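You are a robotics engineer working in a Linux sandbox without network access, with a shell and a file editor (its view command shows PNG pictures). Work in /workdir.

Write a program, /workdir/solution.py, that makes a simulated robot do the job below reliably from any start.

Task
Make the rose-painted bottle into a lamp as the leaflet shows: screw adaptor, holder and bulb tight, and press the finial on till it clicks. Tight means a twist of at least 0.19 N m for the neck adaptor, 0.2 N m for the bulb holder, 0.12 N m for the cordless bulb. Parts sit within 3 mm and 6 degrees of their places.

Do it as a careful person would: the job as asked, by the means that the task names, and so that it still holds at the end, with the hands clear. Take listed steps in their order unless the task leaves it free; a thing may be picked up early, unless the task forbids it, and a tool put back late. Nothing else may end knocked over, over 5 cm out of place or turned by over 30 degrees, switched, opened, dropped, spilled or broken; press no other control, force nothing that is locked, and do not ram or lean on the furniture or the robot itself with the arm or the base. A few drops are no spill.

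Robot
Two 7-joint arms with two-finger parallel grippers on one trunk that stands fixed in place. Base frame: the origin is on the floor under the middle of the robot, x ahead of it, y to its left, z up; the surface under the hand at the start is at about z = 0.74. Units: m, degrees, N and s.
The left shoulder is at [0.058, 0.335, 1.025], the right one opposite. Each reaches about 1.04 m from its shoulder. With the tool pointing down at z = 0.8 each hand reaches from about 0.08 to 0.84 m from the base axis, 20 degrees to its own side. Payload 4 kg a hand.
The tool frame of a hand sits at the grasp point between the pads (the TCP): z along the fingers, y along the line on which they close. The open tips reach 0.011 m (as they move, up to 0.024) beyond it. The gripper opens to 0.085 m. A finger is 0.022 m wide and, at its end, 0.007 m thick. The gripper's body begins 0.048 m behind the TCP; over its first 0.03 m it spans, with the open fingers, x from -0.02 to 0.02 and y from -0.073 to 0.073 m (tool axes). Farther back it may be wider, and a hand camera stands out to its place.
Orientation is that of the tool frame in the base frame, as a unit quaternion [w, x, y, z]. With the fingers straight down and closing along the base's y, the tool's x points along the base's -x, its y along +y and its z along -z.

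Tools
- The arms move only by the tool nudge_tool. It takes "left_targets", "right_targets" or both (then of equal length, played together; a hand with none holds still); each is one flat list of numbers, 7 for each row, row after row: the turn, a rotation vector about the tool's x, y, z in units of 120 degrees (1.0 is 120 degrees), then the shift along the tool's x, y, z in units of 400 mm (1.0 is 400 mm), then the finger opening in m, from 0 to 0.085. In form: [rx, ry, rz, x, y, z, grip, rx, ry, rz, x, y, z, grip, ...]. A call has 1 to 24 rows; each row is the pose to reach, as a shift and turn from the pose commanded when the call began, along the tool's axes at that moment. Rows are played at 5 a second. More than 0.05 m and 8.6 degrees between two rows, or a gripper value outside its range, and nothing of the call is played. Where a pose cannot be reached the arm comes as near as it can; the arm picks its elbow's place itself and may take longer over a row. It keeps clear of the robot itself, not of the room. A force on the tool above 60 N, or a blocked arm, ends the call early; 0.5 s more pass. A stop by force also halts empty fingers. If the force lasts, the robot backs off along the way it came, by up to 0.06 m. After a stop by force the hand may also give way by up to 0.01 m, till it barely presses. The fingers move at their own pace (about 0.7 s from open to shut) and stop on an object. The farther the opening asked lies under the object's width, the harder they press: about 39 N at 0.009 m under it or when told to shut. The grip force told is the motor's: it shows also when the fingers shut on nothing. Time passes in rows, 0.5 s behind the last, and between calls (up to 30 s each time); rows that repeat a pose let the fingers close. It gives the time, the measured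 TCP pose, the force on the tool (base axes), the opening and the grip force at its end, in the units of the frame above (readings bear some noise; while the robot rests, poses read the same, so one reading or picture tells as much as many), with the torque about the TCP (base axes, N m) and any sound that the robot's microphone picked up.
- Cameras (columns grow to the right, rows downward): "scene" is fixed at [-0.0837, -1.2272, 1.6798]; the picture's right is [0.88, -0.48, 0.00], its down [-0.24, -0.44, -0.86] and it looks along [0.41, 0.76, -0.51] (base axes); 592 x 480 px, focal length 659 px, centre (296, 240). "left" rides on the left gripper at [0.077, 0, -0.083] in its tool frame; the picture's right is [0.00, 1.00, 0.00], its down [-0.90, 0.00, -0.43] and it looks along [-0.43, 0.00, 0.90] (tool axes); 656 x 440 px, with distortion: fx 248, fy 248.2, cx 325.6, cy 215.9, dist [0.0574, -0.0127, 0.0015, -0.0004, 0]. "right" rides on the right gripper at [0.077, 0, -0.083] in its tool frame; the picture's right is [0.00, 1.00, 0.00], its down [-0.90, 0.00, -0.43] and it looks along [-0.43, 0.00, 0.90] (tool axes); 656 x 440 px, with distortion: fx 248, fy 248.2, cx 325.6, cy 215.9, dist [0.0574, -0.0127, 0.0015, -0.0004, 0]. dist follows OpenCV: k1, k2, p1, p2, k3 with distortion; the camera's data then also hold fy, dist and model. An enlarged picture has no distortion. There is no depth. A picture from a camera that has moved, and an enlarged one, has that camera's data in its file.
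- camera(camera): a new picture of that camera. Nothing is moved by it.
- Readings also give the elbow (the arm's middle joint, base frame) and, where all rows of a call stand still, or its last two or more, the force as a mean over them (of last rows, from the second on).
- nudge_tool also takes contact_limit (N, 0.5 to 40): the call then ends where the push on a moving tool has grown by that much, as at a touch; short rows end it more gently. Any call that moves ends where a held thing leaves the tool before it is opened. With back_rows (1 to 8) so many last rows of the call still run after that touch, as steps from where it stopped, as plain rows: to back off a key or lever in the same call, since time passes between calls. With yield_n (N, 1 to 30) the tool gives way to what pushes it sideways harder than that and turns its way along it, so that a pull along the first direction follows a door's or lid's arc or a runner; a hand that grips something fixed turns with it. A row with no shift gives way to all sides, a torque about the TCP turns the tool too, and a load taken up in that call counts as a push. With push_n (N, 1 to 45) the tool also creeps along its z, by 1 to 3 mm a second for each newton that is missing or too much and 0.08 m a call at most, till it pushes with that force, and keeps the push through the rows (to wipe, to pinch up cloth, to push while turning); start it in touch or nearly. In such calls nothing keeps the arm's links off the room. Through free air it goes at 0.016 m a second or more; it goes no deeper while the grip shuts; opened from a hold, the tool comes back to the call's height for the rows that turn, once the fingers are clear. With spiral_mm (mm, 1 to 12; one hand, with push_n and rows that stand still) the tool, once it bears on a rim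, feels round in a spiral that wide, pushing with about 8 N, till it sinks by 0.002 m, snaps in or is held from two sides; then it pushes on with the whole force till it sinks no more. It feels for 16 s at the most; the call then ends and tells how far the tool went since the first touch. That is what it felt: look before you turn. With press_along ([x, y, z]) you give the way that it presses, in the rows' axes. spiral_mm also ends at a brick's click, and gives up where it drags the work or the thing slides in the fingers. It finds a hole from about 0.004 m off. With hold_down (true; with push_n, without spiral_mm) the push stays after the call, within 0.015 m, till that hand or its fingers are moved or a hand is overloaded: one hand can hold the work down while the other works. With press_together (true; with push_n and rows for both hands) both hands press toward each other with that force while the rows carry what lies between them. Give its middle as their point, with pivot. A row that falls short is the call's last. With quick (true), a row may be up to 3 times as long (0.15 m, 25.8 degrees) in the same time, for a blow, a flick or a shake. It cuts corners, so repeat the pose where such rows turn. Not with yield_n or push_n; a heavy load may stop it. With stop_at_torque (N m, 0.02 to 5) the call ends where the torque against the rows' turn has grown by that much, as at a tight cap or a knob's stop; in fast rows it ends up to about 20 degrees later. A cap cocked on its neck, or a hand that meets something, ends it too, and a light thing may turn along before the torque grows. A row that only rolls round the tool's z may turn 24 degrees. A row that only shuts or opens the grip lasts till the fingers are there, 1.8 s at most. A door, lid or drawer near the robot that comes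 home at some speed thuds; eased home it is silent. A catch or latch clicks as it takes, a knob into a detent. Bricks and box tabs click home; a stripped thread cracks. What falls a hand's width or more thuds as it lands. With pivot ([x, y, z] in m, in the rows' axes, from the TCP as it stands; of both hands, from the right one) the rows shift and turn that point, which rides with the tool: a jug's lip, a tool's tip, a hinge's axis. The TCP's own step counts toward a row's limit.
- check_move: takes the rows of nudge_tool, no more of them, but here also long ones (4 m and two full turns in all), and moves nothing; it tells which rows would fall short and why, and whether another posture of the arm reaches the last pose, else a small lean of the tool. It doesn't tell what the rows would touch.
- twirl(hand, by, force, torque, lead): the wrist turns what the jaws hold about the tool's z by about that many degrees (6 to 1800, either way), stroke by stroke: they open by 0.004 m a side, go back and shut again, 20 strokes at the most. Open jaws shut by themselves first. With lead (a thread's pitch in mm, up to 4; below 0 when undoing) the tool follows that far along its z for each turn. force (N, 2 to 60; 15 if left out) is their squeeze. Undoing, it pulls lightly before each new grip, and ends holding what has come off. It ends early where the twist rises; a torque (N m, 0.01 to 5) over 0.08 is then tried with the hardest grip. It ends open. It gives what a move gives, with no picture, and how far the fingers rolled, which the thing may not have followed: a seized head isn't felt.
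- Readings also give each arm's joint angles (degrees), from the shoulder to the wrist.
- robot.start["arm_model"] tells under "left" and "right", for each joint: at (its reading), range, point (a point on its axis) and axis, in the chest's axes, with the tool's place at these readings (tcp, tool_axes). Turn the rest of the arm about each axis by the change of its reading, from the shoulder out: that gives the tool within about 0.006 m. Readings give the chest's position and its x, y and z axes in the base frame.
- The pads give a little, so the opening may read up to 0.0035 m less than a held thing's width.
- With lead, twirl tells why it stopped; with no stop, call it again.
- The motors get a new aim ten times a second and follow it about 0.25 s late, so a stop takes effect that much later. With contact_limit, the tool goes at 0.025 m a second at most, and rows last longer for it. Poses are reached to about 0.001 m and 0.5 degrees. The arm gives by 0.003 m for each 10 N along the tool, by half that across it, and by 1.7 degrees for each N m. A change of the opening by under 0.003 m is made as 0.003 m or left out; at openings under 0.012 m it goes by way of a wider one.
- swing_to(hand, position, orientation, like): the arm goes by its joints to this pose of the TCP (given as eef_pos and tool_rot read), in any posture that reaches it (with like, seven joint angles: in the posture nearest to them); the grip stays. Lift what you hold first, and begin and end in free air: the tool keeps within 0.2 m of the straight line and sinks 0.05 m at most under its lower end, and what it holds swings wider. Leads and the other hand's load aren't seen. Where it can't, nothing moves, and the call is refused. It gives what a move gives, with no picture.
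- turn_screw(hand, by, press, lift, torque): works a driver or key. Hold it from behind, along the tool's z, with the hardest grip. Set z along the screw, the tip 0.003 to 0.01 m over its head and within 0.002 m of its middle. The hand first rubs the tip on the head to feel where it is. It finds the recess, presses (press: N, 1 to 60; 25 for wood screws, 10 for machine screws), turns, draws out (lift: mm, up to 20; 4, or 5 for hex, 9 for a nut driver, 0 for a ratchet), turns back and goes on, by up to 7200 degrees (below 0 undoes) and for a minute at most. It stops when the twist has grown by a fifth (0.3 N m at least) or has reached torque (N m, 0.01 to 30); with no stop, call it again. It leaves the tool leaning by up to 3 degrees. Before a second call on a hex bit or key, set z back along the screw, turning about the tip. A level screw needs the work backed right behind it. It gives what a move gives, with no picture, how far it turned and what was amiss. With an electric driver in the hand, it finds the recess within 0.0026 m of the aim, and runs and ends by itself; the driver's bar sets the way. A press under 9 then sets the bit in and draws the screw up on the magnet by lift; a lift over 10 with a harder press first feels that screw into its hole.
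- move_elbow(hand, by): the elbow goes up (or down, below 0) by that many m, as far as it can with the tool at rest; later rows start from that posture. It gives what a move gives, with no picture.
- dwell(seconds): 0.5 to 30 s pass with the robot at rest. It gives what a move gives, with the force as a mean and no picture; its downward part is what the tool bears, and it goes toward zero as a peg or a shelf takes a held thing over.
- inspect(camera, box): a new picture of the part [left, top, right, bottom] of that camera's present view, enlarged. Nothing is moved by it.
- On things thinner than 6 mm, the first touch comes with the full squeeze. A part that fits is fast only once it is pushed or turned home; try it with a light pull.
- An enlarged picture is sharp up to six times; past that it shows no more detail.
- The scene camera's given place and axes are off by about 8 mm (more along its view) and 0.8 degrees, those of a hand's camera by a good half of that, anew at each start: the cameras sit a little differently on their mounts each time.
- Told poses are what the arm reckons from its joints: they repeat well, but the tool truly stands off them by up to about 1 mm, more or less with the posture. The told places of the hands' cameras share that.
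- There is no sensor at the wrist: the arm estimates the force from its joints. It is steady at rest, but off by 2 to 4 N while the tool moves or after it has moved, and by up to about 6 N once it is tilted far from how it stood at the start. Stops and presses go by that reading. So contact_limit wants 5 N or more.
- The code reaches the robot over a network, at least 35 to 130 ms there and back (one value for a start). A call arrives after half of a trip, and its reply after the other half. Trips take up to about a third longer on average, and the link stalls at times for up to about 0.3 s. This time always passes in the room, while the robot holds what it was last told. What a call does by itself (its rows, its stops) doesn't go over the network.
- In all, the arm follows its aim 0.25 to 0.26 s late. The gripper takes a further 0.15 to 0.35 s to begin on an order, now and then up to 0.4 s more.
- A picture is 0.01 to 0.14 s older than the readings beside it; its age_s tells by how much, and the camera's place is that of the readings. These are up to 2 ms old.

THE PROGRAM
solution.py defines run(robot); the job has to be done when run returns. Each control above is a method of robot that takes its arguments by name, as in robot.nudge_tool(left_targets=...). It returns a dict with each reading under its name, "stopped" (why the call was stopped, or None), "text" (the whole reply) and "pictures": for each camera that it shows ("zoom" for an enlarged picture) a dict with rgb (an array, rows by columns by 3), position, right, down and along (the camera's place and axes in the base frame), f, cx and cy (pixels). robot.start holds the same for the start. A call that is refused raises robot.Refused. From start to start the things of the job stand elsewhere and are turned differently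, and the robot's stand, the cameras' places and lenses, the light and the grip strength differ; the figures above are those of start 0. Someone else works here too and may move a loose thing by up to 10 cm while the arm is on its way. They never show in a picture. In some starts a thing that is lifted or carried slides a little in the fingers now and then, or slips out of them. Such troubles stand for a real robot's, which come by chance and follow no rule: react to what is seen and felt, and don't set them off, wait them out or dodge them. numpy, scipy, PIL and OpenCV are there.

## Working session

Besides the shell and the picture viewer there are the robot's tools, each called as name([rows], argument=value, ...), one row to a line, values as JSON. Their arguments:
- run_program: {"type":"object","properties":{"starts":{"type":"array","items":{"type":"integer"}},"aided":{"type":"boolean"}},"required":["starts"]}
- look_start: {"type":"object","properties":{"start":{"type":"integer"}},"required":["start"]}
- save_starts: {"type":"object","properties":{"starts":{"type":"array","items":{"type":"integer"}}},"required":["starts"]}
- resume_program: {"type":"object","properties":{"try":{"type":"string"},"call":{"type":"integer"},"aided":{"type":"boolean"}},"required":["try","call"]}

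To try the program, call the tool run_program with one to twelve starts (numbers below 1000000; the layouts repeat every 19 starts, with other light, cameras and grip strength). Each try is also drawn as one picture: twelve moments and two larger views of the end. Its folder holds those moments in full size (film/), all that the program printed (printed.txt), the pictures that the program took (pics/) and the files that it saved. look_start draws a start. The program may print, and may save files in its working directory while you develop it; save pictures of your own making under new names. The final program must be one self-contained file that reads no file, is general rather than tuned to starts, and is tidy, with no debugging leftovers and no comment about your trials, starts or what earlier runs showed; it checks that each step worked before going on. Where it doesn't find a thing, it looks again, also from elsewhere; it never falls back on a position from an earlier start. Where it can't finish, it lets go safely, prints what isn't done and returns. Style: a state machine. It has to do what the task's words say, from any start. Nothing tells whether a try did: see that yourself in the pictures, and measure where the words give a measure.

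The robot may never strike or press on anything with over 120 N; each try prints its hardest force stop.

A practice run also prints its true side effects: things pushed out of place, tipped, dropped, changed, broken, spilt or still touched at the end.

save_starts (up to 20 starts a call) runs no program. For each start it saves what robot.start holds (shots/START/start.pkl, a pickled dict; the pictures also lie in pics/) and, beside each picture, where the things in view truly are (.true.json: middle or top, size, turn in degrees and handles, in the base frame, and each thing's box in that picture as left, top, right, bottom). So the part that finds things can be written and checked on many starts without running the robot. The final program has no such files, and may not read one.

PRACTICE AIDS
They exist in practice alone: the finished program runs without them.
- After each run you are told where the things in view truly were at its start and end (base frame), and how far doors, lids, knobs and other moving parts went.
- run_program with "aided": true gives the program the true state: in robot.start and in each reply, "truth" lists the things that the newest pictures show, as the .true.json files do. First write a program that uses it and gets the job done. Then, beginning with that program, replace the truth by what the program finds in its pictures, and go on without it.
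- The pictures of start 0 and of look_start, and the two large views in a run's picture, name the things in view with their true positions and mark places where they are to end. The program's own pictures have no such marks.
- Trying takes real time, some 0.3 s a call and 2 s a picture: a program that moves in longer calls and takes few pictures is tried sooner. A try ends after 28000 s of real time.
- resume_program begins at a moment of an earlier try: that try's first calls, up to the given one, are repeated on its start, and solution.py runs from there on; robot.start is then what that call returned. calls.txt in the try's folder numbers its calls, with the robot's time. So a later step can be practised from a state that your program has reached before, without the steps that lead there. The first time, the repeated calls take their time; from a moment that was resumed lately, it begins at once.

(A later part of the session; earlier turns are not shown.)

View /workdir/view/leaf.png

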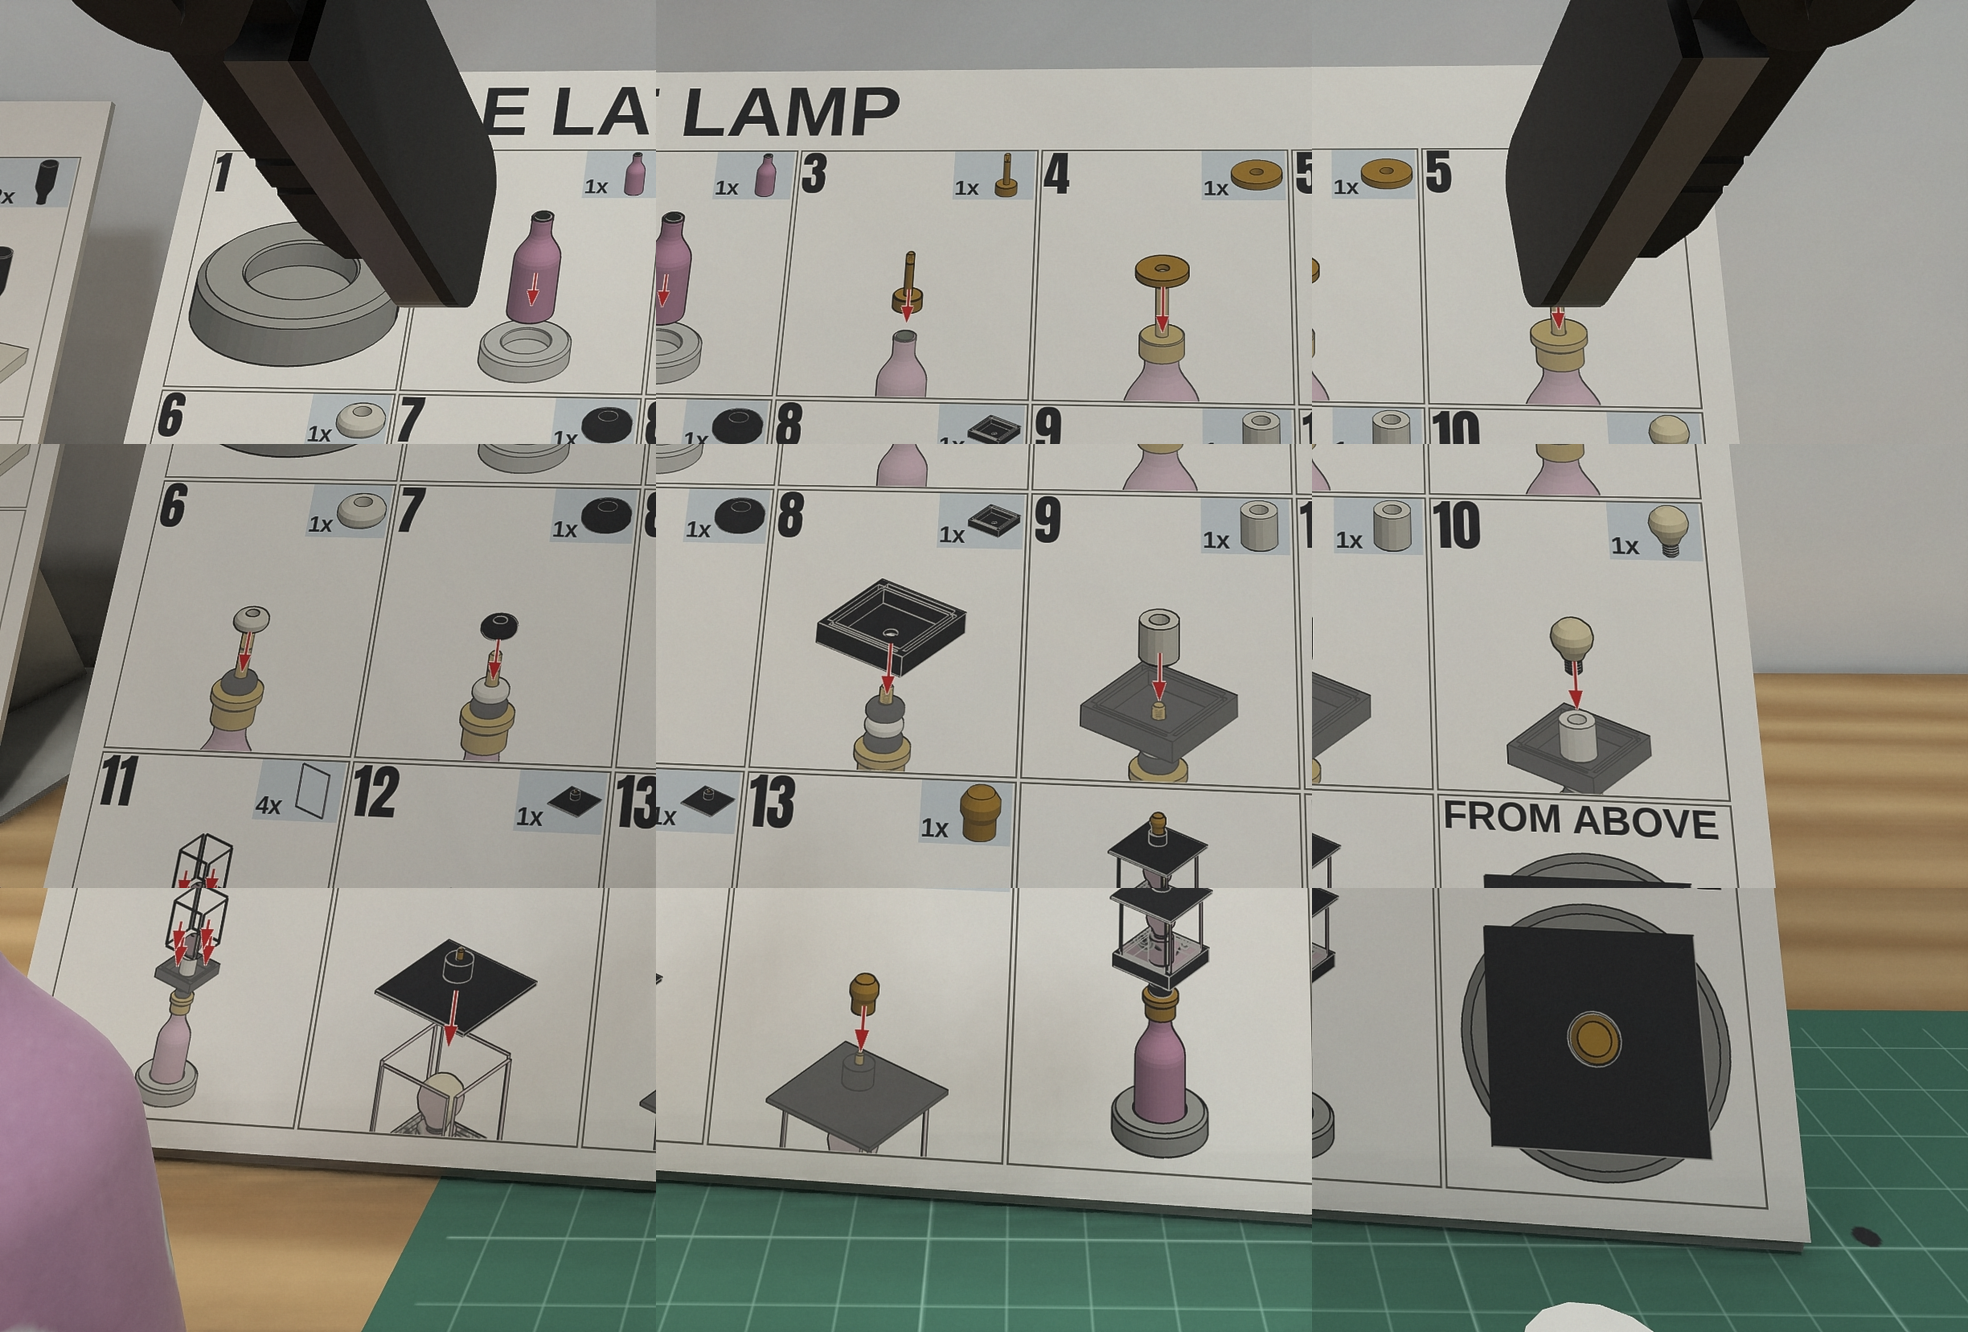

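```bash
cd /workdir; cat src/d_vision.py src/e_find.py
```

```text
# ---------------------------------------------------------------- pictures and model fits

NEAR_PLAY, FAR_PLAY = 0.15 * MM, 0.7 * MM


class View:
    """One picture without distortion, with the camera's pose, the solids that block its sight,
    and the hue that wood has in this camera."""

    def __init__(self, picture, camera, own=(), wood=(0, 0)):
        self.rgb = np.asarray(picture['rgb'])
        self.f, self.centre = picture['f'], np.array([picture['cx'], picture['cy']]) - 0.5
        self.size = np.array(self.rgb.shape[1::-1])
        self.camera, self.own, self.wood = camera, list(own), wood
        smooth = cv2.GaussianBlur(self.rgb.astype(np.float32), (0, 0), 0.8)
        level = smooth.mean(-1) + 30
        self.features = np.dstack([0.6 * np.log(level), (smooth[..., 0] - smooth[..., 1]) / level,
                                   (smooth[..., 1] - smooth[..., 2]) / level])
        self.slopes = {}

    def hues(self):
        """Per pixel, the logarithms of red over green, of blue over green and of green."""
        red, green, blue = np.moveaxis(np.log(cv2.GaussianBlur(self.rgb.astype(np.float32), (0, 0), 1.0) + 4), -1, 0)
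        return np.dstack([red - green, blue - green, green])

    def tones(self):
        """For each colour of the kit, and for the bare table, how well each pixel matches (0 to 1)."""
        u, v, level = np.moveaxis(self.hues - np.float32([*self.wood, 0]), -1, 0)
        wood = np.hypot(u, v) < 0.07
        light = level - (np.median(level[wood]) if wood.mean() > 0.05 else np.log(115))
        green = ramp(-u, 0.36, 0.5)
        pale, rosy = ramp(0.81 * v - 0.59 * u, 0.09, 0.2) * (1 - green), 0.81 * u + 0.59 * v
        grey, yellow = pale * ramp(-rosy, -0.11, -0.05), ramp(-v, 0.1, 0.28)
        tones = dict(stone=grey, black=grey * ramp(-light, -0.25, -0.02), white=grey * ramp(light, -0.3, 0.05),
                     pink=np.maximum(pale * ramp(rosy, 0.03, 0.09), 0.3 * grey), table=(1 - pale) * (1 - yellow),
                     brass=np.maximum(yellow, 0.6 * ramp(level, np.log(215), np.log(245))))
        return {name: tone.astype(np.float32) for name, tone in tones.items()}

    def open(self):
        """1 where the camera's sight is not blocked by the hand."""
        return 1 - self.cover([apply(T, solid.skin) for solid, T in self.own])

    def cover(self, clouds):
        """1 where the convex hull of one of the point clouds lies in the picture."""
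        mask = np.zeros(self.rgb.shape[:2], np.float32)
        for points in clouds:
            points = points[apply(inv(self.camera), points)[:, 2] > 0.012]
            if len(points) > 2:
                cv2.fillConvexPoly(mask, cv2.convexHull(self.project(points).clip(-9000, 9000).astype(np.int32)), 1)
        return mask

    def sees(self, points):
        """Pixels of the points, and 1 for those in the picture and clear of the hand."""
        pixels = self.project(points)
        return pixels, self.within(pixels) * sample(self.open, pixels)

    def project(self, points):
        local = apply(inv(self.camera), points)
        return self.centre + self.f * local[..., :2] / np.maximum(local[..., 2:], 1e-3)

    def ray(self, pixels):
        pixels = np.asarray(pixels, float)
        return unit(np.concatenate([(pixels - self.centre) / self.f, np.ones_like(pixels[..., :1])], -1) @ self.camera[:3, :3].T)

    def at_height(self, pixels, z):
        ray, eye = self.ray(pixels), self.camera[:3, 3]
        return eye + ray * (z - eye[2]) / np.minimum(ray[..., 2:], -1e-3)

    def within(self, pixels, border=3):
        return ((pixels > border) & (pixels < self.size - 1 - border)).all(-1)


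def sample(image, pixels):
    pixels = np.asarray(pixels, np.float32)
    count = pixels.size // 2
    rows = np.resize(pixels, (count // 256 + 1, 256, 2))
    found = cv2.remap(image, rows, None, cv2.INTER_LINEAR, borderMode=cv2.BORDER_REPLICATE)
    return found.reshape((-1,) + image.shape[2:])[:count].reshape(pixels.shape[:-1] + image.shape[2:])


def contour(body, view, others, count):
    """Points along the visible edges of a body, their outward normals in the picture, and which bound the outline."""
    eye, parts = view.camera[:3, 3], []
    for solid, T in body:
        a, b, out, rim = solid.edges(apply(inv(T), eye))
        parts.append((apply(T, a), apply(T, b), out @ T[:3, :3].T, rim))
    a, b, out, rim = (np.concatenate(column) for column in zip(*parts))
    span = view.project(b) - view.project(a)
    length = norm(span) * (view.within(view.project(a), -200) | view.within(view.project(b), -200))
    ends = np.cumsum(length)
    stations = np.arange(0.5, min(count, ends[-1] / 2)) * max(ends[-1] / count, 2)
    k = np.minimum(np.searchsorted(ends, stations), len(ends) - 1)
    points = b[k] + (a - b)[k] * ((ends[k] - stations) / np.maximum(length[k], 1e-9))[:, None]
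    normals = unit(span[k][:, ::-1] * (1, -1))
    pixels = view.project(points)
    normals *= np.copysign(1, ((view.project(points + 1e-4 * out[k]) - pixels) * normals).sum(-1))[:, None]
    keep = view.within(pixels)
    keep[keep] = ~hidden(body + view.own + list(others), points[keep], eye)
    return points[keep], normals[keep], rim[k][keep]


def find_edges(view, pixels, normals, reach, tone=None):
    """For each point the offset (pixels) along its normal to the likeliest edge, and that edge's strength (0 to 1).
    With a tone map, an edge counts more where the part's own colour ends at it."""
    step = np.maximum(reach / 5, 0.7)[:, None]
    offsets = np.arange(-13, 14) * step
    side = (normals[:, ::-1] * (1, -1))[:, None, None] * np.array([-1.5, 0, 1.5])[:, None]
    spots = (pixels[:, None] + offsets[..., None] * normals[:, None])[:, :, None] + side
    line = sample(view.features, spots).mean(2)
    slope = norm(line[:, 2:] - line[:, :-2]) / np.minimum(2 * step, 3)
    left, middle, right = slope[:, :-2], slope[:, 1:-1], slope[:, 2:]
    strength = middle ** 2 / (middle ** 2 + 0.022 ** 2) * ((middle >= left) & (middle >= right))
    liking = strength * (1 + 0.15 * np.log(middle / 0.022 + 1))
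    if tone is not None:
        own = sample(tone[0], spots[:, :, 1])
        liking = liking * np.where(tone[1][:, None], 0.3 + np.clip(own[:, :-4] - own[:, 4:], -0.2, 0.7), 1)
    offsets = offsets[:, 2:-2] + step * np.clip(0.5 * (left - right) / np.minimum(left + right - 2 * middle, -1e-9), -1, 1)
    best = (liking * np.exp(-0.5 * (offsets / reach[:, None]) ** 2)).argmax(1)
    rows = np.arange(len(best))
    return offsets[rows, best], strength[rows, best]


def edge_support(view, pixels, normals, blur):
    """How strongly the picture has an edge across each normal near each pixel (0 to 1), to within blur pixels."""
    level = max(0, int(np.log2(max(blur, 1))))
    if level not in view.slopes:
        small = cv2.resize(view.features, None, fx=0.5 ** level, fy=0.5 ** level, interpolation=cv2.INTER_AREA)
        gx, gy = (cv2.Sobel(small, cv2.CV_32F, *d) / 8 for d in ((1, 0), (0, 1)))
        tensor = np.dstack([(gx * gx).sum(-1), (gx * gy).sum(-1), (gy * gy).sum(-1)])
        view.slopes[level] = tensor / (tensor[..., :1] + tensor[..., 2:] + 0.03 ** 2)
    xx, xy, yy = np.moveaxis(sample(view.slopes[level], (pixels + 0.5) * 0.5 ** level - 0.5), -1, 0)
    u, v = normals[..., 0], normals[..., 1]
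    return np.maximum((xx - yy) * (u * u - v * v) + 4 * xy * u * v, 0) * view.within(pixels)


def scan(body, start, view, shifts, blur, others=(), count=70):
    """The support of a body's edges in a view for each shift of its pose; blur is the shifts' spacing (m)."""
    points, normals, _ = contour(moved(body, start), view, others, count)
    if len(points) < 8:
        return np.zeros(len(shifts))
    scale = view.f / apply(inv(view.camera), points)[:, 2].mean()
    return edge_support(view, view.project(points + shifts[:, None]), normals, blur * scale).mean(-1)


class Fit:
    """A fitted pose, the share of the expected outline that was found on edges, and the spread (m) left in the position."""

    def __init__(self, T, score=0.0, points=0, spread=1.0):
        self.pose, self.score, self.points, self.spread = T, score, points, spread


def fit(body, start, views, slack, tilt, reach=3 * MM, others=(), colour=None, about=(0, 0, 0), count=200, passes=7):
    """Fits the pose of a body to the edges in the views. The pose may leave the start by about slack (m, along
    the base axes) and tilt (degrees, about them); reach is how far off the edges may be at first.
    Among several views each camera may be off by a little, more so if they were taken in unlike postures."""
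    T, n = start, len(views)
    alike = max(apart(views[0].camera, view.camera)[1] for view in views) < 20
    play = np.full(3 * n, 1e-6 if n == 1 else NEAR_PLAY if alike else FAR_PLAY)
    prior = np.diag(1 / np.concatenate([np.broadcast_to(slack, 3), np.radians(np.broadcast_to(tilt, 3)), play]) ** 2)
    offsets = np.zeros((n, 3))
    for turn in range(passes):
        centre, rows = apply(T, about), []
        for k, view in enumerate(views):
            points, normals, rim = contour(moved(body, shifted(T, offsets[k])), view, others, count)
            if len(points) < 6:
                continue
            local = apply(inv(view.camera), points)
            scale = view.f / local[:, 2]
            fine = np.maximum(1.2, 0.25 * MM * scale)
            width = fine * np.maximum(reach * scale / fine, 1) ** max(1 - turn / (passes - 2), 0)
            gap, strength = find_edges(view, view.project(points), normals, width, colour and (view.tones[colour], rim))
            lever = np.c_[normals, -(normals * local[:, :2]).sum(1) / local[:, 2]] @ view.camera[:3, :3].T * scale[:, None]
            rows.append(np.c_[lever, np.cross(points - centre, lever), np.kron(np.eye(n)[k], lever),
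                              gap, strength * np.where(rim, 1, 0.6), width, fine, rim])
        if not rows:
            return Fit(T)
        rows = np.concatenate(rows)
        J, (gap, strength, width, fine, rim) = rows[:, :-5], rows[:, -5:].T
        drift = np.r_[centre - apply(start, about), np.radians(rotvec(T[:3, :3] @ start[:3, :3].T)), offsets.ravel()]
        step = np.zeros(len(prior))
        for narrow in (1.0, 0.6, 0.4):
            weight = strength / (1 + ((gap - J @ step) / (narrow * width)) ** 2) ** 2 / (2 * width * fine)
            H = J.T @ (J * weight[:, None]) + prior
            step = np.linalg.solve(H, J.T @ (weight * gap) - prior @ drift)
        T = shifted(turned(T, rot(step[3:6], np.degrees(norm(step[3:6]))), centre), step[:3])
        offsets = offsets + step[6:].reshape(n, 3)
    score = (rim * strength * np.exp(-0.5 * ((gap - J @ step) / fine) ** 2)).sum() / max(rim.sum(), 1)
    return Fit(T, float(score), int(rim.sum()), float(np.sqrt(np.linalg.eigvalsh(np.linalg.inv(H)[:3, :3]).max())))


# ---------------------------------------------------------------- finding things

def calibrate(picture, opening):
    """From a picture of the open fingers: the camera's true pose in the tool frame, the hue of grey, and the fit's score."""
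    view, edges = View(picture, MOUNT), hand_edges(opening)
    shifts = grid((0.016, 0.016, 0.021), (0.001, 0.001, 0.003)) @ MOUNT[:3, :3].T
    start = pose(shifts[scan(edges, np.eye(4), view, shifts, MM).argmax()])
    found = fit(edges, start, [view], 0.02, 1.0, reach=MM, count=400, passes=10)
    faces = grid((0.007, 0, 0.012), 0.002) + (0, 0, tip(opening) - 0.018)
    faces = np.concatenate([faces + side * opening / 2 * Y for side in (1, -1)])
    grey = np.median(sample(view.hues, view.project(apply(found.pose, faces))), 0)[:2]
    return inv(found.pose) @ MOUNT, grey, found.score


def wood_hue(views, grey):
    """The hue of the wooden table and board, which serves as white balance."""
    hues = np.concatenate([view.hues[::4, ::4, :2].reshape(-1, 2) for view in views])
    wood = grey + (0.16, -0.21)
    for reach in (0.2, 0.12, 0.06):
        near = hues[norm(hues - wood) < reach]
        wood = np.median(near, 0) if len(near) > 100 else wood
    return wood


CELL = 2 * MM


def table_map(views, colour, low, high, z, others=()):
    """How well the colour shows at height z in all views, on a grid (x, y) between two corners."""
    points = np.stack(np.meshgrid(np.arange(low[0], high[0], CELL), np.arange(low[1], high[1], CELL), z, indexing='ij'), -1)[:, :, 0]
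    total = weight = 0
    for view in views:
        pixels, seen = view.sees(points)
        seen = seen * (1 - sample(view.cover([apply(T, solid.skin) for solid, T in others]), pixels))
        total, weight = total + seen * sample(view.tones[colour], pixels), weight + seen
    return ((total / np.maximum(weight, 0.5)) ** 2).astype(np.float32)


@functools.cache
def footprint(kind, tilt, yaw):
    """A filter that answers with 1 to the shape of a part seen from above, and with 0 to an even colour."""
    R = rot(UP, yaw) @ rot(Y, tilt)
    reach = norm((kind.skin - kind.middle) @ R.T * (1, 1, 0)).max() + 6 * CELL
    half = int(reach / CELL)
    steps = np.arange(-half, half + 1) * CELL
    points = np.stack(np.meshgrid(steps, steps, np.arange(-7, 8) * min(kind.radius, 0.03) / 7, indexing='ij'), -1)
    inside = (clearance(kind.body, points @ R + kind.middle).min(-1) < MM).astype(np.uint8)
    band = cv2.dilate(inside, np.ones((11, 11), np.uint8)) - cv2.dilate(inside, np.ones((5, 5), np.uint8))
    return (inside / inside.sum() - band / band.sum()).astype(np.float32)


def resting(kind, R, place, ground):
    """The pose of a part turned by R, with its middle over a place and its lowest point on the ground."""
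    z = ground - ((kind.skin - kind.middle) @ R.T)[:, 2].min()
    return pose(np.array([place[0], place[1], z]) - R @ kind.middle, R)


def colour_match(kind, T, views, others=()):
    """How far the part's colour, and no bare table, shows within its outline, and less of it outside;
    and how much bare table lies round it."""
    inner, outer, table = [], [], []
    for view in views:
        points, normals, rim = contour(kind.at(T), view, others, 100)
        if len(points) > 5:
            pixels, scale = view.project(points), view.f / norm(points - view.camera[:3, 3])[:, None]
            step = normals * np.maximum(2.5, 1.3 * MM * scale)
            beside = (pixels + step)[sample(view.cover([apply(T, kind.skin)]), pixels + step) < 0.5]
            outer += list(sample(view.tones[kind.colour], beside))
            table += list(sample(view.tones['table'], beside))
            inner += list((sample(view.tones[kind.colour], pixels - step) - 0.5 * sample(view.tones['table'], pixels - step))[rim])
    return float(np.mean(inner or [0]) - 0.5 * np.mean(outer or [0])), float(np.mean(table or [0]))


def best_views(views, point, count, others=()):
    """The views that show a point largest, with its surroundings clear of the hand and of other things."""
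    points, worth = point + grid((0.012, 0.012, 0), 0.012) + 0.004 * UP, []
    for view in views:
        seen = view.sees(points)[1] * ~hidden(others, points, view.camera[:3, 3])
        worth.append(seen.mean() ** 3 * view.f / norm(point - view.camera[:3, 3]))
    return [views[k] for k in np.argsort(worth)[::-1][:count] if worth[k] > 0.2 * max(max(worth), 300)]


def drawn(kind, start, views, shifts, others=()):
    """The starting pose, after that one of the shifts which puts most of the part's edges on edges in the views."""
    return shifted(start, shifts[sum(scan(kind.body, start, view, shifts, 1.5 * MM, others) for view in views).argmax()])


def match(kind, starts, views, slack, tilt, reach, others=(), keep=2):
    """The best fit of a part from several starting poses; its score includes the match of colour."""
    def attempt(start, **effort):
        found = fit(kind.body, start, views, slack, tilt, colour=kind.colour, others=others, about=kind.middle, **effort)
        found.score *= ramp(colour_match(kind, found.pose, views, others)[0], -0.2, 0.65) * ramp(found.points, 5, 25)
        return found
    if len(starts) > keep:
        rough = sorted((attempt(start, reach=reach, count=70, passes=5) for start in starts), key=lambda f: -f.score)
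        starts, reach = [f.pose for f in rough[:keep]], reach / 2
    return max((attempt(start, reach=reach, passes=8) for start in starts), key=lambda f: f.score)


def search(kind, views, world, low, high, tilts, count=8):
    """Fits of a part that rests between two corners with one of the tilts, best first."""
    spots, known = [], [(solid, T) for solid, T in world.body() if isinstance(solid, Box) and solid is not BOARD[0]]
    bare = cv2.GaussianBlur(table_map(views, 'table', low, high, TABLE + 0.005, known), (0, 0), (kind.radius + 0.01) / CELL)
    for tilt in tilts:
        z = apply(resting(kind, rot(Y, tilt), low, BOARD_TOP - 0.003), kind.middle)[2]
        shown = table_map(views, kind.colour, low, high, z, known)
        yaws = range(0, 360, 15) if tilt % 180 else range(0, 90, 10) if kind.sides else [0]
        answers = np.array([cv2.filter2D(shown, -1, footprint(kind, tilt, yaw), borderType=cv2.BORDER_CONSTANT) for yaw in yaws])
        best = (answers.max(0) * ramp(bare, -0.1, 0.5)).astype(np.float32)
        for i, j in peaks(best, 11, 0.08):
            place = np.array([low[0] + i * CELL, low[1] + j * CELL, z])
            if clearance(known, place[None])[0] > 5 * MM:
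                spots.append((best[i, j], place, tilt, yaws[answers[:, i, j].argmax()]))
    found = []
    for _, place, tilt, yaw in sorted(spots, key=lambda spot: -spot[0])[:count]:
        others = world.body(near=place)
        near = best_views(views, place, 3, others)
        if near and not any(f.score > 0.75 for f in found):
            starts = [resting(kind, R, place, world.ground(place)) for R in leanings(kind, tilt, yaw)]
            starts = [drawn(kind, start, near, grid((0.014, 0.014, 0), 0.002), others) for start in starts]
            best = match(kind, starts, near, 0.01, 25, 4 * MM, others)
            gap = world.room(apply(best.pose, kind.skin)).min()
            best.score *= ramp(-abs(gap), -0.014, -0.006) * ramp(colour_match(kind, best.pose, near, others)[1], -0.6, 0.5)
            best.score *= clearance(known, apply(best.pose, kind.middle)[None])[0] > 4 * MM
            found.append(best)
    return sorted(found, key=lambda f: -f.score)


def leanings(kind, tilt, yaw):
    """Turns worth trying for a part whose footprint suggests this tilt and yaw."""
    R = rot(UP, yaw) @ rot(Y, tilt)
    if kind.height < 0.015 and tilt % 180 == 0:
        return [R] + [rot(heading(a), 32) @ R for a in range(0, 360, 60)]
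    if tilt % 180 == 0 or kind.sides:
        return [rot(UP, a) @ R for a in ((-7, 0, 7) if kind.sides else (0,))]
    turns_round = range(0, 360, 45) if kind.height < 0.03 else (0, 180)
    return [rot(UP, yaw + a) @ rot(Y, tilt + b) for a in turns_round for b in ((-32, 0) if kind.height < 0.03 else (0, 20))]


def peaks(image, spacing, least):
    """Indices of the local maxima of a map, highest first."""
    found = np.argwhere((image == cv2.dilate(image, np.ones((spacing, spacing), np.uint8))) & (image > least))
    return found[np.argsort(-image[tuple(found.T)])]


def find_board(views, low, high):
    """The board's pose, from the rack with its four panels."""
    body, middle = [(PANEL.solids[0], T) for T in RACK], np.mean([apply(T, PANEL.middle) for T in RACK], 0)
    pink = cv2.GaussianBlur(table_map(views, 'pink', low, high, BOARD_TOP + 0.06), (0, 0), 0.02 / CELL)
    shifts, found = grid((0.06, 0.04, 0), 0.003), []
    for cell in peaks(pink, 21, 0.03)[:8]:
        start = pose((*(np.add(low[:2], cell * CELL) - middle[:2]), BOARD_TOP))
        near = best_views(views, apply(start, middle), 4)
        if near:
            start = shifted(start, shifts[sum(scan(body, start, view, shifts, 3 * MM, count=150) for view in near).argmax()])
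            found.append(fit(body, start, near, (0.02, 0.02, 0.002), (0.01, 0.01, 3), 4 * MM, placed(BOARD[1:2], start), 'pink', middle))
    best = max(found, key=lambda f: f.score, default=Fit(pose((0.5, 0, BOARD_TOP))))
    whole = fit(body + placed(BOARD, np.eye(4)), best.pose, views, (3 * MM, 3 * MM, 1e-6), (0.01, 0.01, 1), about=middle)
    return Fit(shifted(whole.pose, (BOARD_TOP - whole.pose[2, 3]) * UP), best.score)
```

```bash
cd /workdir; cat src/f_chain.py src/g_world.py src/h_arm.py
```

```text
# ---------------------------------------------------------------- kinematics

LINK_RADIUS = 0.055


class Chain:
    """Kinematics of one arm. Stretched upright, its joints turn about z, y, z, y, z, y, z."""
    AXES = (2, 1, 2, 1, 2, 1, 2)

    def __init__(self, model, chest):
        R, t, points, signs = np.eye(3), np.zeros(3), [], []
        for at, p, a, k in zip(model['at'], model['point'], model['axis'], self.AXES):
            points.append(R @ p + t)
            signs.append(np.sign((R @ a)[k]))
            Q = rot(a, -at)
            R, t = R @ Q, R @ (p - Q @ p) + t
        self.points = np.array(points + [R @ model['tcp'] + t]) + chest
        self.signs = np.array(signs)
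        self.tool = R @ np.array(model['tool_axes']).T
        self.low, self.high = np.array(model['range']).T
        self.shoulder = np.array([*self.points[0, :2], self.points[1, 2]])
        self.upper, self.fore, self.hand = np.diff(self.points[[1, 3, 5, 7], 2])
        self.column = self.shoulder - np.outer(np.linspace(0, 0.25, 5), UP)

    def forward(self, q):
        """For joint angles (..., 7; degrees): the tool's pose, and points along upper arm and forearm."""
        a = np.radians(q) * self.signs
        R, P = np.eye(3), [np.broadcast_to(self.points[0], a.shape[:-1] + (3,))]
        for i, k in enumerate(self.AXES):
            R = R @ turns(k, a[..., i])
            P.append(P[-1] + R @ (self.points[i + 1] - self.points[i]))
        T = shifted(np.eye(4), P[7])
        T[..., :3, :3] = R @ self.tool
        return T, np.stack([P[i] + share * (P[i + 2] - P[i]) for i in (1, 3) for share in (0.2, 0.4, 0.6, 0.8, 1)], -2)

    def _solve(self, wrist, R, swivel, flip):
        reach = wrist - self.shoulder
        bend = np.arccos(np.clip((norm(reach) ** 2 - self.upper ** 2 - self.fore ** 2) / (2 * self.upper * self.fore), -1, 1))
        lift = np.arctan2(self.fore * np.sin(bend), self.upper + self.fore * np.cos(bend))[..., None]
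        ahead = unit(reach)
        side = unit(np.cross(UP, ahead))
        out = np.cos(swivel)[..., None] * np.cross(ahead, side) + np.sin(swivel)[..., None] * side
        y, z = np.cross(out, ahead), np.cos(lift) * ahead + np.sin(lift) * out
        upper = np.stack([np.cross(y, z), y, z], -1)
        rest = np.swapaxes(upper @ turns(1, bend), -1, -2) @ R @ self.tool.T

        def euler(M, s):
            return [np.arctan2(s * M[..., 1, 2], s * M[..., 0, 2]), s * np.arccos(np.clip(M[..., 2, 2], -1, 1)),
                    np.arctan2(s * M[..., 2, 1], -s * M[..., 2, 0])]
        return np.degrees(np.stack(euler(upper, 1) + [bend] + euler(rest, flip), -1)) * self.signs

    def inverse(self, T, swivel, flip):
        """Joint angles for tool poses, the elbow's swivel (radians from straight up) and the wrist's side (1 or -1), and the
        room to the nearest joint limit (degrees; below 0 there is no solution). All arguments broadcast."""
        p, R = T[..., :3, 3], T[..., :3, :3]
        shape = np.broadcast_shapes(p.shape[:-1], np.shape(swivel), np.shape(flip))
        wrist = np.broadcast_to(p - self.hand * R[..., 2], shape + (3,))
        for _ in range(3):
            q = self._solve(wrist, R, np.broadcast_to(swivel, shape), flip)
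            miss = p - self.forward(q)[0][..., :3, 3]
            wrist = wrist + miss
        return q, np.where(norm(miss) < 0.003, np.minimum(q - self.low, self.high - q).min(-1), -1.0)

    def manner(self, q):
        """The elbow's swivel and the wrist's side in a posture."""
        a = np.radians(q) * self.signs
        upper = turns(2, a[0]) @ turns(1, a[1]) @ turns(2, a[2])
        ahead = unit(self.upper * upper[:, 2] + self.fore * (upper @ turns(1, a[3]))[:, 2])
        side = unit(np.cross(UP, ahead))
        return np.arctan2(upper[:, 2] @ side, upper[:, 2] @ np.cross(ahead, side)), np.copysign(1, a[5])
# ---------------------------------------------------------------- what is known of the table

class Part:
    """One part of the kit: its pose (None while unknown or in a hand), and whether it has its place in the lamp."""

    def __init__(self, kind):
        self.kind, self.pose, self.mounted = kind, None, False

    @property
    def middle(self):
        return apply(self.pose, self.kind.middle)


class World:
    """The board, the parts, and the heights of all other things on the table, which are called clutter."""
    CORNER, CELLS, STEP, TALLEST = np.array([0.0, -0.9, TABLE]), (120, 180, 45), 0.01, 0.27
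    TRUNK = placed([Box((-400, -120, 0), (70, 120, 2000))], np.eye(4))

    def __init__(self, kinds):
        self.parts, self.board = [Part(kind) for kind in kinds], None
        self.map_clutter([])

    def body(self, without=(), near=None):
        """The solids of board and parts, or of those parts that are near a point."""
        found = [] if self.board is None else placed(BOARD, self.board)
        for part in self.parts:
            if part.pose is not None and part not in without and (near is None or norm(part.middle - near) < 0.17):
                found += part.kind.at(part.pose)
        return found

    def ground(self, points):
        on_board = (np.abs(apply(inv(self.board), points)[..., :2]) < BOARD[0].high[:2]).all(-1)
        return np.where(on_board, BOARD_TOP, TABLE)

    def room(self, points, without=()):
        """Distance of points from the table and all known things."""
        return np.minimum(clearance(self.body(without) + self.TRUNK, points), points[..., 2] - TABLE)

    def clutter(self, points):
        """Distance of points from the clutter, below 0 inside it."""
        cells = np.moveaxis((points - self.CORNER) / self.STEP, -1, 0)
        return ndimage.map_coordinates(self.field, cells, order=1, mode='nearest')

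    def map_clutter(self, views):
        """What has not been seen through, down to the bare table or a known part, is clutter, and so is all behind it."""
        points = self.CORNER + np.moveaxis(np.indices(self.CELLS), 0, -1) * self.STEP
        front = 0.2 if self.board is None else self.board[0, 3] + BOARD[0].low[0]
        solid = (points[..., 0] > front) & (points[..., 2] < TABLE + self.TALLEST)
        for view in views:
            known = view.cover([apply(part.pose, part.kind.skin) for part in self.parts if part.pose is not None])
            bare = cv2.morphologyEx((view.tones['table'] > 0.5).astype(np.float32), cv2.MORPH_OPEN, np.ones((7, 7)))
            bare = cv2.morphologyEx(np.maximum(bare, cv2.dilate(known, np.ones((9, 9)))), cv2.MORPH_CLOSE, np.ones((37, 37)))
            pixels, seen = view.sees(points[solid])
            solid[solid] = seen * sample(bare, pixels) < 0.5
        solid = np.logical_and.accumulate(solid, 2)
        solid = np.logical_or.accumulate(ndimage.binary_opening(solid, np.ones((3, 3, 1))), 0)
        self.field = (ndimage.distance_transform_edt(~solid) - ndimage.distance_transform_edt(solid)) * self.STEP

    def shift_lamp(self, T):
        """Moves all that stands on the foot by T."""
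        for part in self.parts:
            if part.mounted:
                part.pose = T @ part.pose
# ---------------------------------------------------------------- the arms

class Trouble(Exception):
    """A step went wrong."""


class Arm:
    """One arm with its hand and camera: readings, straight moves, pictures, and free paths through the air."""
    SWIVELS, FLIPS = np.radians(np.arange(-100, 101, 20)), np.array([1.0, -1.0])
    MARGIN = 0.025

    def __init__(self, robot, name, world):
        self.robot, self.name, self.world, self.other = robot, name, world, None
        self.side = 1 if name == 'left' else -1
        self.chain = Chain(robot.start['arm_model'][name], np.array(robot.start['chest position']))
        self.lens = robot.start['pictures'][name]
        self.mount, self.wood, self.bias = MOUNT, (0, 0), np.zeros(3)
        self.grip, self.part, self.hold = WIDE, None, None
        self.random = np.random.default_rng(0)
        self.read(robot.start)

    def read(self, reply):
        position, turn, self.q, self.opening, self.force, self.moment = (np.array(reply[f'{self.name}_{key}'], float) for key in (
            'eef_pos', 'tool_rot', 'joint angles', 'opening', 'ft_force', 'moment'))
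        self.pose = pose(position + self.bias, Rotation.from_quat(np.roll(turn, -1)).as_matrix())

    def call(self, control, **arguments):
        reply = getattr(self.robot, control)(**arguments)
        self.read(reply)
        self.other.read(reply)
        return reply

    # Straight moves

    def play(self, rows, base, **options):
        """Plays tool poses as rows from the base pose; returns why the call was stopped, if it was."""
        steps = [np.r_[rotvec(D[:3, :3]) / 120, D[:3, 3] / 0.4, self.grip] for D in inv(base) @ np.array(rows)]
        return self.call('nudge_tool', **{f'{self.name}_targets': np.concatenate(steps).round(6).tolist()}, **options)['stopped']

    def slide(self, goal, row=0.03, **options):
        """Moves the tool along a straight line in rows of at most this length; returns why it was stopped, if it was."""
        distance, turn = apart(self.pose, goal)
        count = int(max(distance / row, turn / 7)) + 1
        rows = [between(self.pose, goal, k / count) for k in range(count + 1)]
        for k in range(0, count, 24):
            stopped = self.play(rows[k + 1:k + 25], rows[k], **options)
            if stopped:
                return stopped
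        return None

    def move(self, goal, within=3 * MM, row=0.03):
        """Moves the tool through free air, and corrects what is left over."""
        for _ in range(4):
            stopped = self.slide(goal, row)
            if stopped:
                raise Trouble(f'the {self.name} arm was stopped: {stopped}')
            distance, turn = apart(self.pose, goal)
            if distance < within and turn < 0.3 + within / MM / 2:
                return
        if distance > within + 2 * MM or turn > 3:
            raise Trouble(f'the {self.name} arm falls short')

    def feel(self, goal, row=5 * MM, limit=6):
        """Moves the tool till it touches something; returns how far it is short of the goal."""
        way = unit(goal[:3, 3] - self.pose[:3, 3])
        self.slide(goal, row, contact_limit=limit)
        return float((goal[:3, 3] - self.pose[:3, 3]) @ way)

        self.grip = opening
        self.play([self.pose], self.pose)

    # Pictures

    def shoot(self, box):
        """An enlarged picture and the tool's pose; the camera's data give that more finely than the readings."""
        picture = self.robot.inspect(camera=self.name, box=[int(edge) for edge in box])['pictures']['zoom']
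        axes = Rotation.from_matrix(np.c_[picture['right'], picture['down'], picture['along']]).as_matrix()
        tool = pose(picture['position'], axes) @ inv(MOUNT)
        self.bias, self.pose = self.bias + tool[:3, 3] - self.pose[:3, 3], tool
        return picture

    def frame(self, points):
        """The box of the camera's picture that holds the points (tool frame)."""
        local = apply(inv(MOUNT), points)
        pixels = self.lens['f'] * local[:, :2] / np.maximum(local[:, 2:], 0.03) + (self.lens['cx'], self.lens['cy'])
        size = np.array(self.lens['rgb'].shape[1::-1])
        half = np.clip(np.ptp(pixels, axis=0) / 2 + 18, 37, size / 2)
        middle = np.clip((pixels.min(0) + pixels.max(0)) / 2, half, size - half)
        return np.r_[middle - half, middle + half]

    def own(self):
        """The solids of the hand and of what it holds, in the tool frame."""
        if self.part is None:
            return hand_solids(self.grip)
        return hand_solids(self.opening) + self.part.kind.at(self.hold)

    def look(self, points=None):
        """A view of the points, or a wide view."""
        picture = self.shoot((106, 0, 546, 298) if points is None else self.frame(apply(inv(self.pose), points)))
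        return View(picture, self.pose @ self.mount, moved(self.own(), self.pose), self.wood)

    def look_at_load(self):
        """A view, in the tool frame, of the part in the hand."""
        picture = self.shoot(self.frame(apply(self.hold, self.part.kind.skin)))
        return View(picture, self.mount, hand_solids(self.opening), self.wood)

    # Clearance

    def balls(self):
        """Balls (x, y, z, radius) that fill the hand and what it holds, in the tool frame."""
        if self.part is None:
            return hand_balls(self.grip)
        return np.concatenate([hand_balls(self.opening), self.part.kind.balls(self.hold)])

    def body(self):
        """The whole arm as an obstacle."""
        balls, links = self.balls(), np.concatenate([self.chain.forward(self.q)[1], self.chain.column])
        return [(Balls(balls[balls[:, 3] > 4 * MM]), self.pose), (Balls(np.c_[links, np.full(len(links), LINK_RADIUS)]), np.eye(4))]

    def room(self, centres, radii, shy=True, without=()):
        """The clearance of balls from things, and with shy from the other arm, which is given a wider berth."""
        room = np.minimum(self.world.room(centres, without), self.world.clutter(centres) + 0.01)
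        if shy:
            room = np.minimum(room, clearance(self.other.body(), centres, 0.13) - 0.02)
        return room - radii

    def arm_room(self, T, links, shy=True):
        """The clearance of the links from things, and of wrist and hand from the arm's own column and upper arm."""
        hand = apply(T, [(0, 0, -0.02), (0, 0, -0.1), (0.06, 0, -0.11), (0, 0, -0.19)])
        near = np.concatenate([np.broadcast_to(self.chain.column, links.shape[:-2] + (5, 3)), links[..., :4, :]], -2)
        own = norm(np.concatenate([hand, links[..., 9:, :]], -2)[..., None, :] - near[..., None, :, :]).min((-1, -2)) - 2 * LINK_RADIUS
        return np.minimum(own, self.room(links, LINK_RADIUS, shy).min(-1))

    def posture_room(self, q):
        (T, links), balls = self.chain.forward(q), self.balls()
        return np.minimum(self.arm_room(T, links), self.room(apply(T, balls[:, :3]), balls[:, 3]).min(-1))

    # Postures and paths

    def postures(self, paths, shy=True, haste=0.4):
        """For each short path of tool poses (paths, poses, 4, 4): the best posture for its first pose, and that one's cost."""
        q, room = self.chain.inverse(paths[:, None, None], self.SWIVELS[:, None, None], self.FLIPS[:, None])
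        room = np.where(np.abs(q - q[..., :1, :]).max((-1, -2)) < 75, room.min(-1), -1)
        bent = np.abs(q[..., [1, 5]]).min((-1, -2))
        q = q[..., 0, :]
        cost = np.where(room > 2, 2 * ramp(-room, -25, 0) ** 2 + 0.5 * ramp(-bent, -25, 0) + haste * np.abs(q - self.q).max(-1) / 90
                        + 0.3 * (self.SWIVELS[:, None] - 0.4 * self.side) ** 2, np.inf)
        able = np.isfinite(cost)
        if able.any():
            gap = self.arm_room(*self.chain.forward(q[able]), shy)
            cost[able] += np.where(gap > -0.02, 4 * ramp(-gap, -0.04, 0.02) ** 2, np.inf)
        cost, q = cost.reshape(len(paths), -1), q.reshape(len(paths), -1, 7)
        return q[np.arange(len(paths)), cost.argmin(1)], cost.min(1)

    def reaches(self, tools, q):
        """Which tool poses the arm reaches by a short move from a posture."""
        swivel, flip = self.chain.manner(q)
        found, room = self.chain.inverse(tools[..., None, :, :], swivel + np.array([-0.2, 0, 0.2]), flip)
        return ((room > 3) & (np.abs(found - q).max(-1) < 60)).any(-1)

    def route(self, goal):
        """Postures from the present one to the goal, with free straight joint moves between them."""
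        ends = np.array([self.q, goal])
        nodes = [ends]
        for q in ends:
            T = self.chain.forward(q)[0]
            rises = [h * UP + back * unit(flat(self.chain.shoulder - T[:3, 3])) for h in (0.05, 0.12, 0.25) for back in (0, 0.1)]
            raised, room = self.chain.inverse(shifted(T, np.array(rises + [-0.06 * T[:3, 2]])), *self.chain.manner(q))
            nodes.append(raised[room > 2])
        spread = np.array([25, 20, 20, 20, 25, 25, 25]) * self.random.normal(size=(150, 7)) * self.random.uniform(0.5, 1.8, (150, 1))
        between_ends = self.q + self.random.uniform(0, 1, (150, 1)) * (goal - self.q) + spread - (0, 12, 0, 0, 0, 0, 0)
        nodes = np.concatenate(nodes + [between_ends.clip(self.chain.low + 5, self.chain.high - 5)])
        end_room = self.posture_room(ends)

        def free(q):
            slack = end_room[:, None] - 3 * MM + 0.6 * MM * np.maximum(np.abs(q - ends[:, None])[..., :6].max(-1) - 3, 0)
            return self.posture_room(q) >= np.minimum(self.MARGIN, slack.min(0))

        nodes = nodes[free(nodes)]
        lengths = cdist(nodes, nodes, 'chebyshev') + 0.3 * cdist(nodes, nodes) + 20
        checked = set()
        for _ in range(400):
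            before = dijkstra(lengths, indices=0, return_predecessors=True)[1]
            if before[1] < 0:
                break
            path = [1]
            while path[0]:
                path.insert(0, before[path[0]])
            for a, b in zip(path, path[1:]):
                if (a, b) not in checked and not free(np.linspace(nodes[a], nodes[b], 2 + int(np.abs(nodes[a] - nodes[b]).max() / 2))).all():
                    lengths[a, b] = lengths[b, a] = np.inf
                    break
                checked.add((a, b))
            else:
                return nodes[path]
        raise Trouble(f'the {self.name} arm finds no free way')

    def pieces(self, start, end):
        """A straight joint move, cut so that the tool keeps close to a straight line in each piece."""
        line = self.chain.forward(np.linspace(start, end, 11))[0][:, :3, 3]
        if norm(line - np.linspace(line[0], line[-1], 11)).max() < 0.1 and line[:, 2].min() > line[[0, -1], 2].min() - 0.025:
            return [end]
        return self.pieces(start, (start + end) / 2) + self.pieces((start + end) / 2, end)

    def travel(self, goal, like):
        """Goes round all obstacles to a tool pose, in the manner of a posture."""
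        q, room = self.chain.inverse(goal, *self.chain.manner(like))
        q = q if room > 1 else like
        line = np.array([between(self.pose, goal, share) for share in np.linspace(0, 1, 9)])
        balls = self.balls()
        if np.abs(q - self.q).max() < 45:
            room = self.room(apply(line, balls[:, :3]), balls[:, 3]).min(-1)
            if self.reaches(line, self.q).all() and room.min() > min(room[0] - MM, room[-1] - MM, self.MARGIN):
                return self.move(goal)
        route = self.route(q)
        stops = [stop for a, b in zip(route, route[1:]) for stop in self.pieces(a, b)]
        for stop in stops:
            T = goal if stop is stops[-1] else self.chain.forward(stop)[0]
            stopped = self.call('swing_to', hand=self.name, position=(T[:3, 3] - self.bias).tolist(), like=stop.tolist(),
                                orientation=np.roll(Rotation.from_matrix(T[:3, :3]).as_quat(), 1).tolist())['stopped']
            if stopped:
                raise Trouble(f'the {self.name} arm was stopped: {stopped}')

    def go_to_best(self, tools, costs=0):
        """Travels to the most convenient of several tool poses."""
        balls = self.balls()
        q, cost = self.postures(tools[:, None])
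        cost = cost + costs + 5 * ramp(-self.room(apply(tools, balls[:, :3]), balls[:, 3]).min(-1), -self.MARGIN, 0.02)
        if not np.isfinite(cost.min()):
            raise Trouble(f'the {self.name} arm cannot reach there')
        self.travel(tools[cost.argmin()], q[cost.argmin()])

    def park(self):
        """Takes the arm out of the other one's way."""
        place = np.array([0.33, 0.52 * self.side, 1.1])
        if norm(self.pose[:3, 3] - place) > 0.05:
            self.go_to_best(np.array([pose(place, rot(UP, yaw) @ DOWN) for yaw in range(0, 360, 20)]))

    def overlook(self, point, height):
        """Brings the camera to where its wide view shows the table round a point, from about this far above it."""
        sight = unit(MOUNT[:3, :3] @ (0, -0.25, 1))
        tools, costs = [], []
        for lean, yaw in itertools.product((-15, 0, 15, 30, 45), range(0, 360, 30)):
            ray = rot(np.cross(flat(point - self.chain.shoulder), UP), lean) @ -UP
            R = align(rot(UP, yaw) @ DOWN @ sight, ray) @ rot(UP, yaw) @ DOWN
            tools.append(pose(point + ray * height / ray[2] - R @ MOUNT[:3, 3], R))
            costs.append((lean / 25) ** 2)
        self.go_to_best(np.array(tools), np.array(costs))
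```

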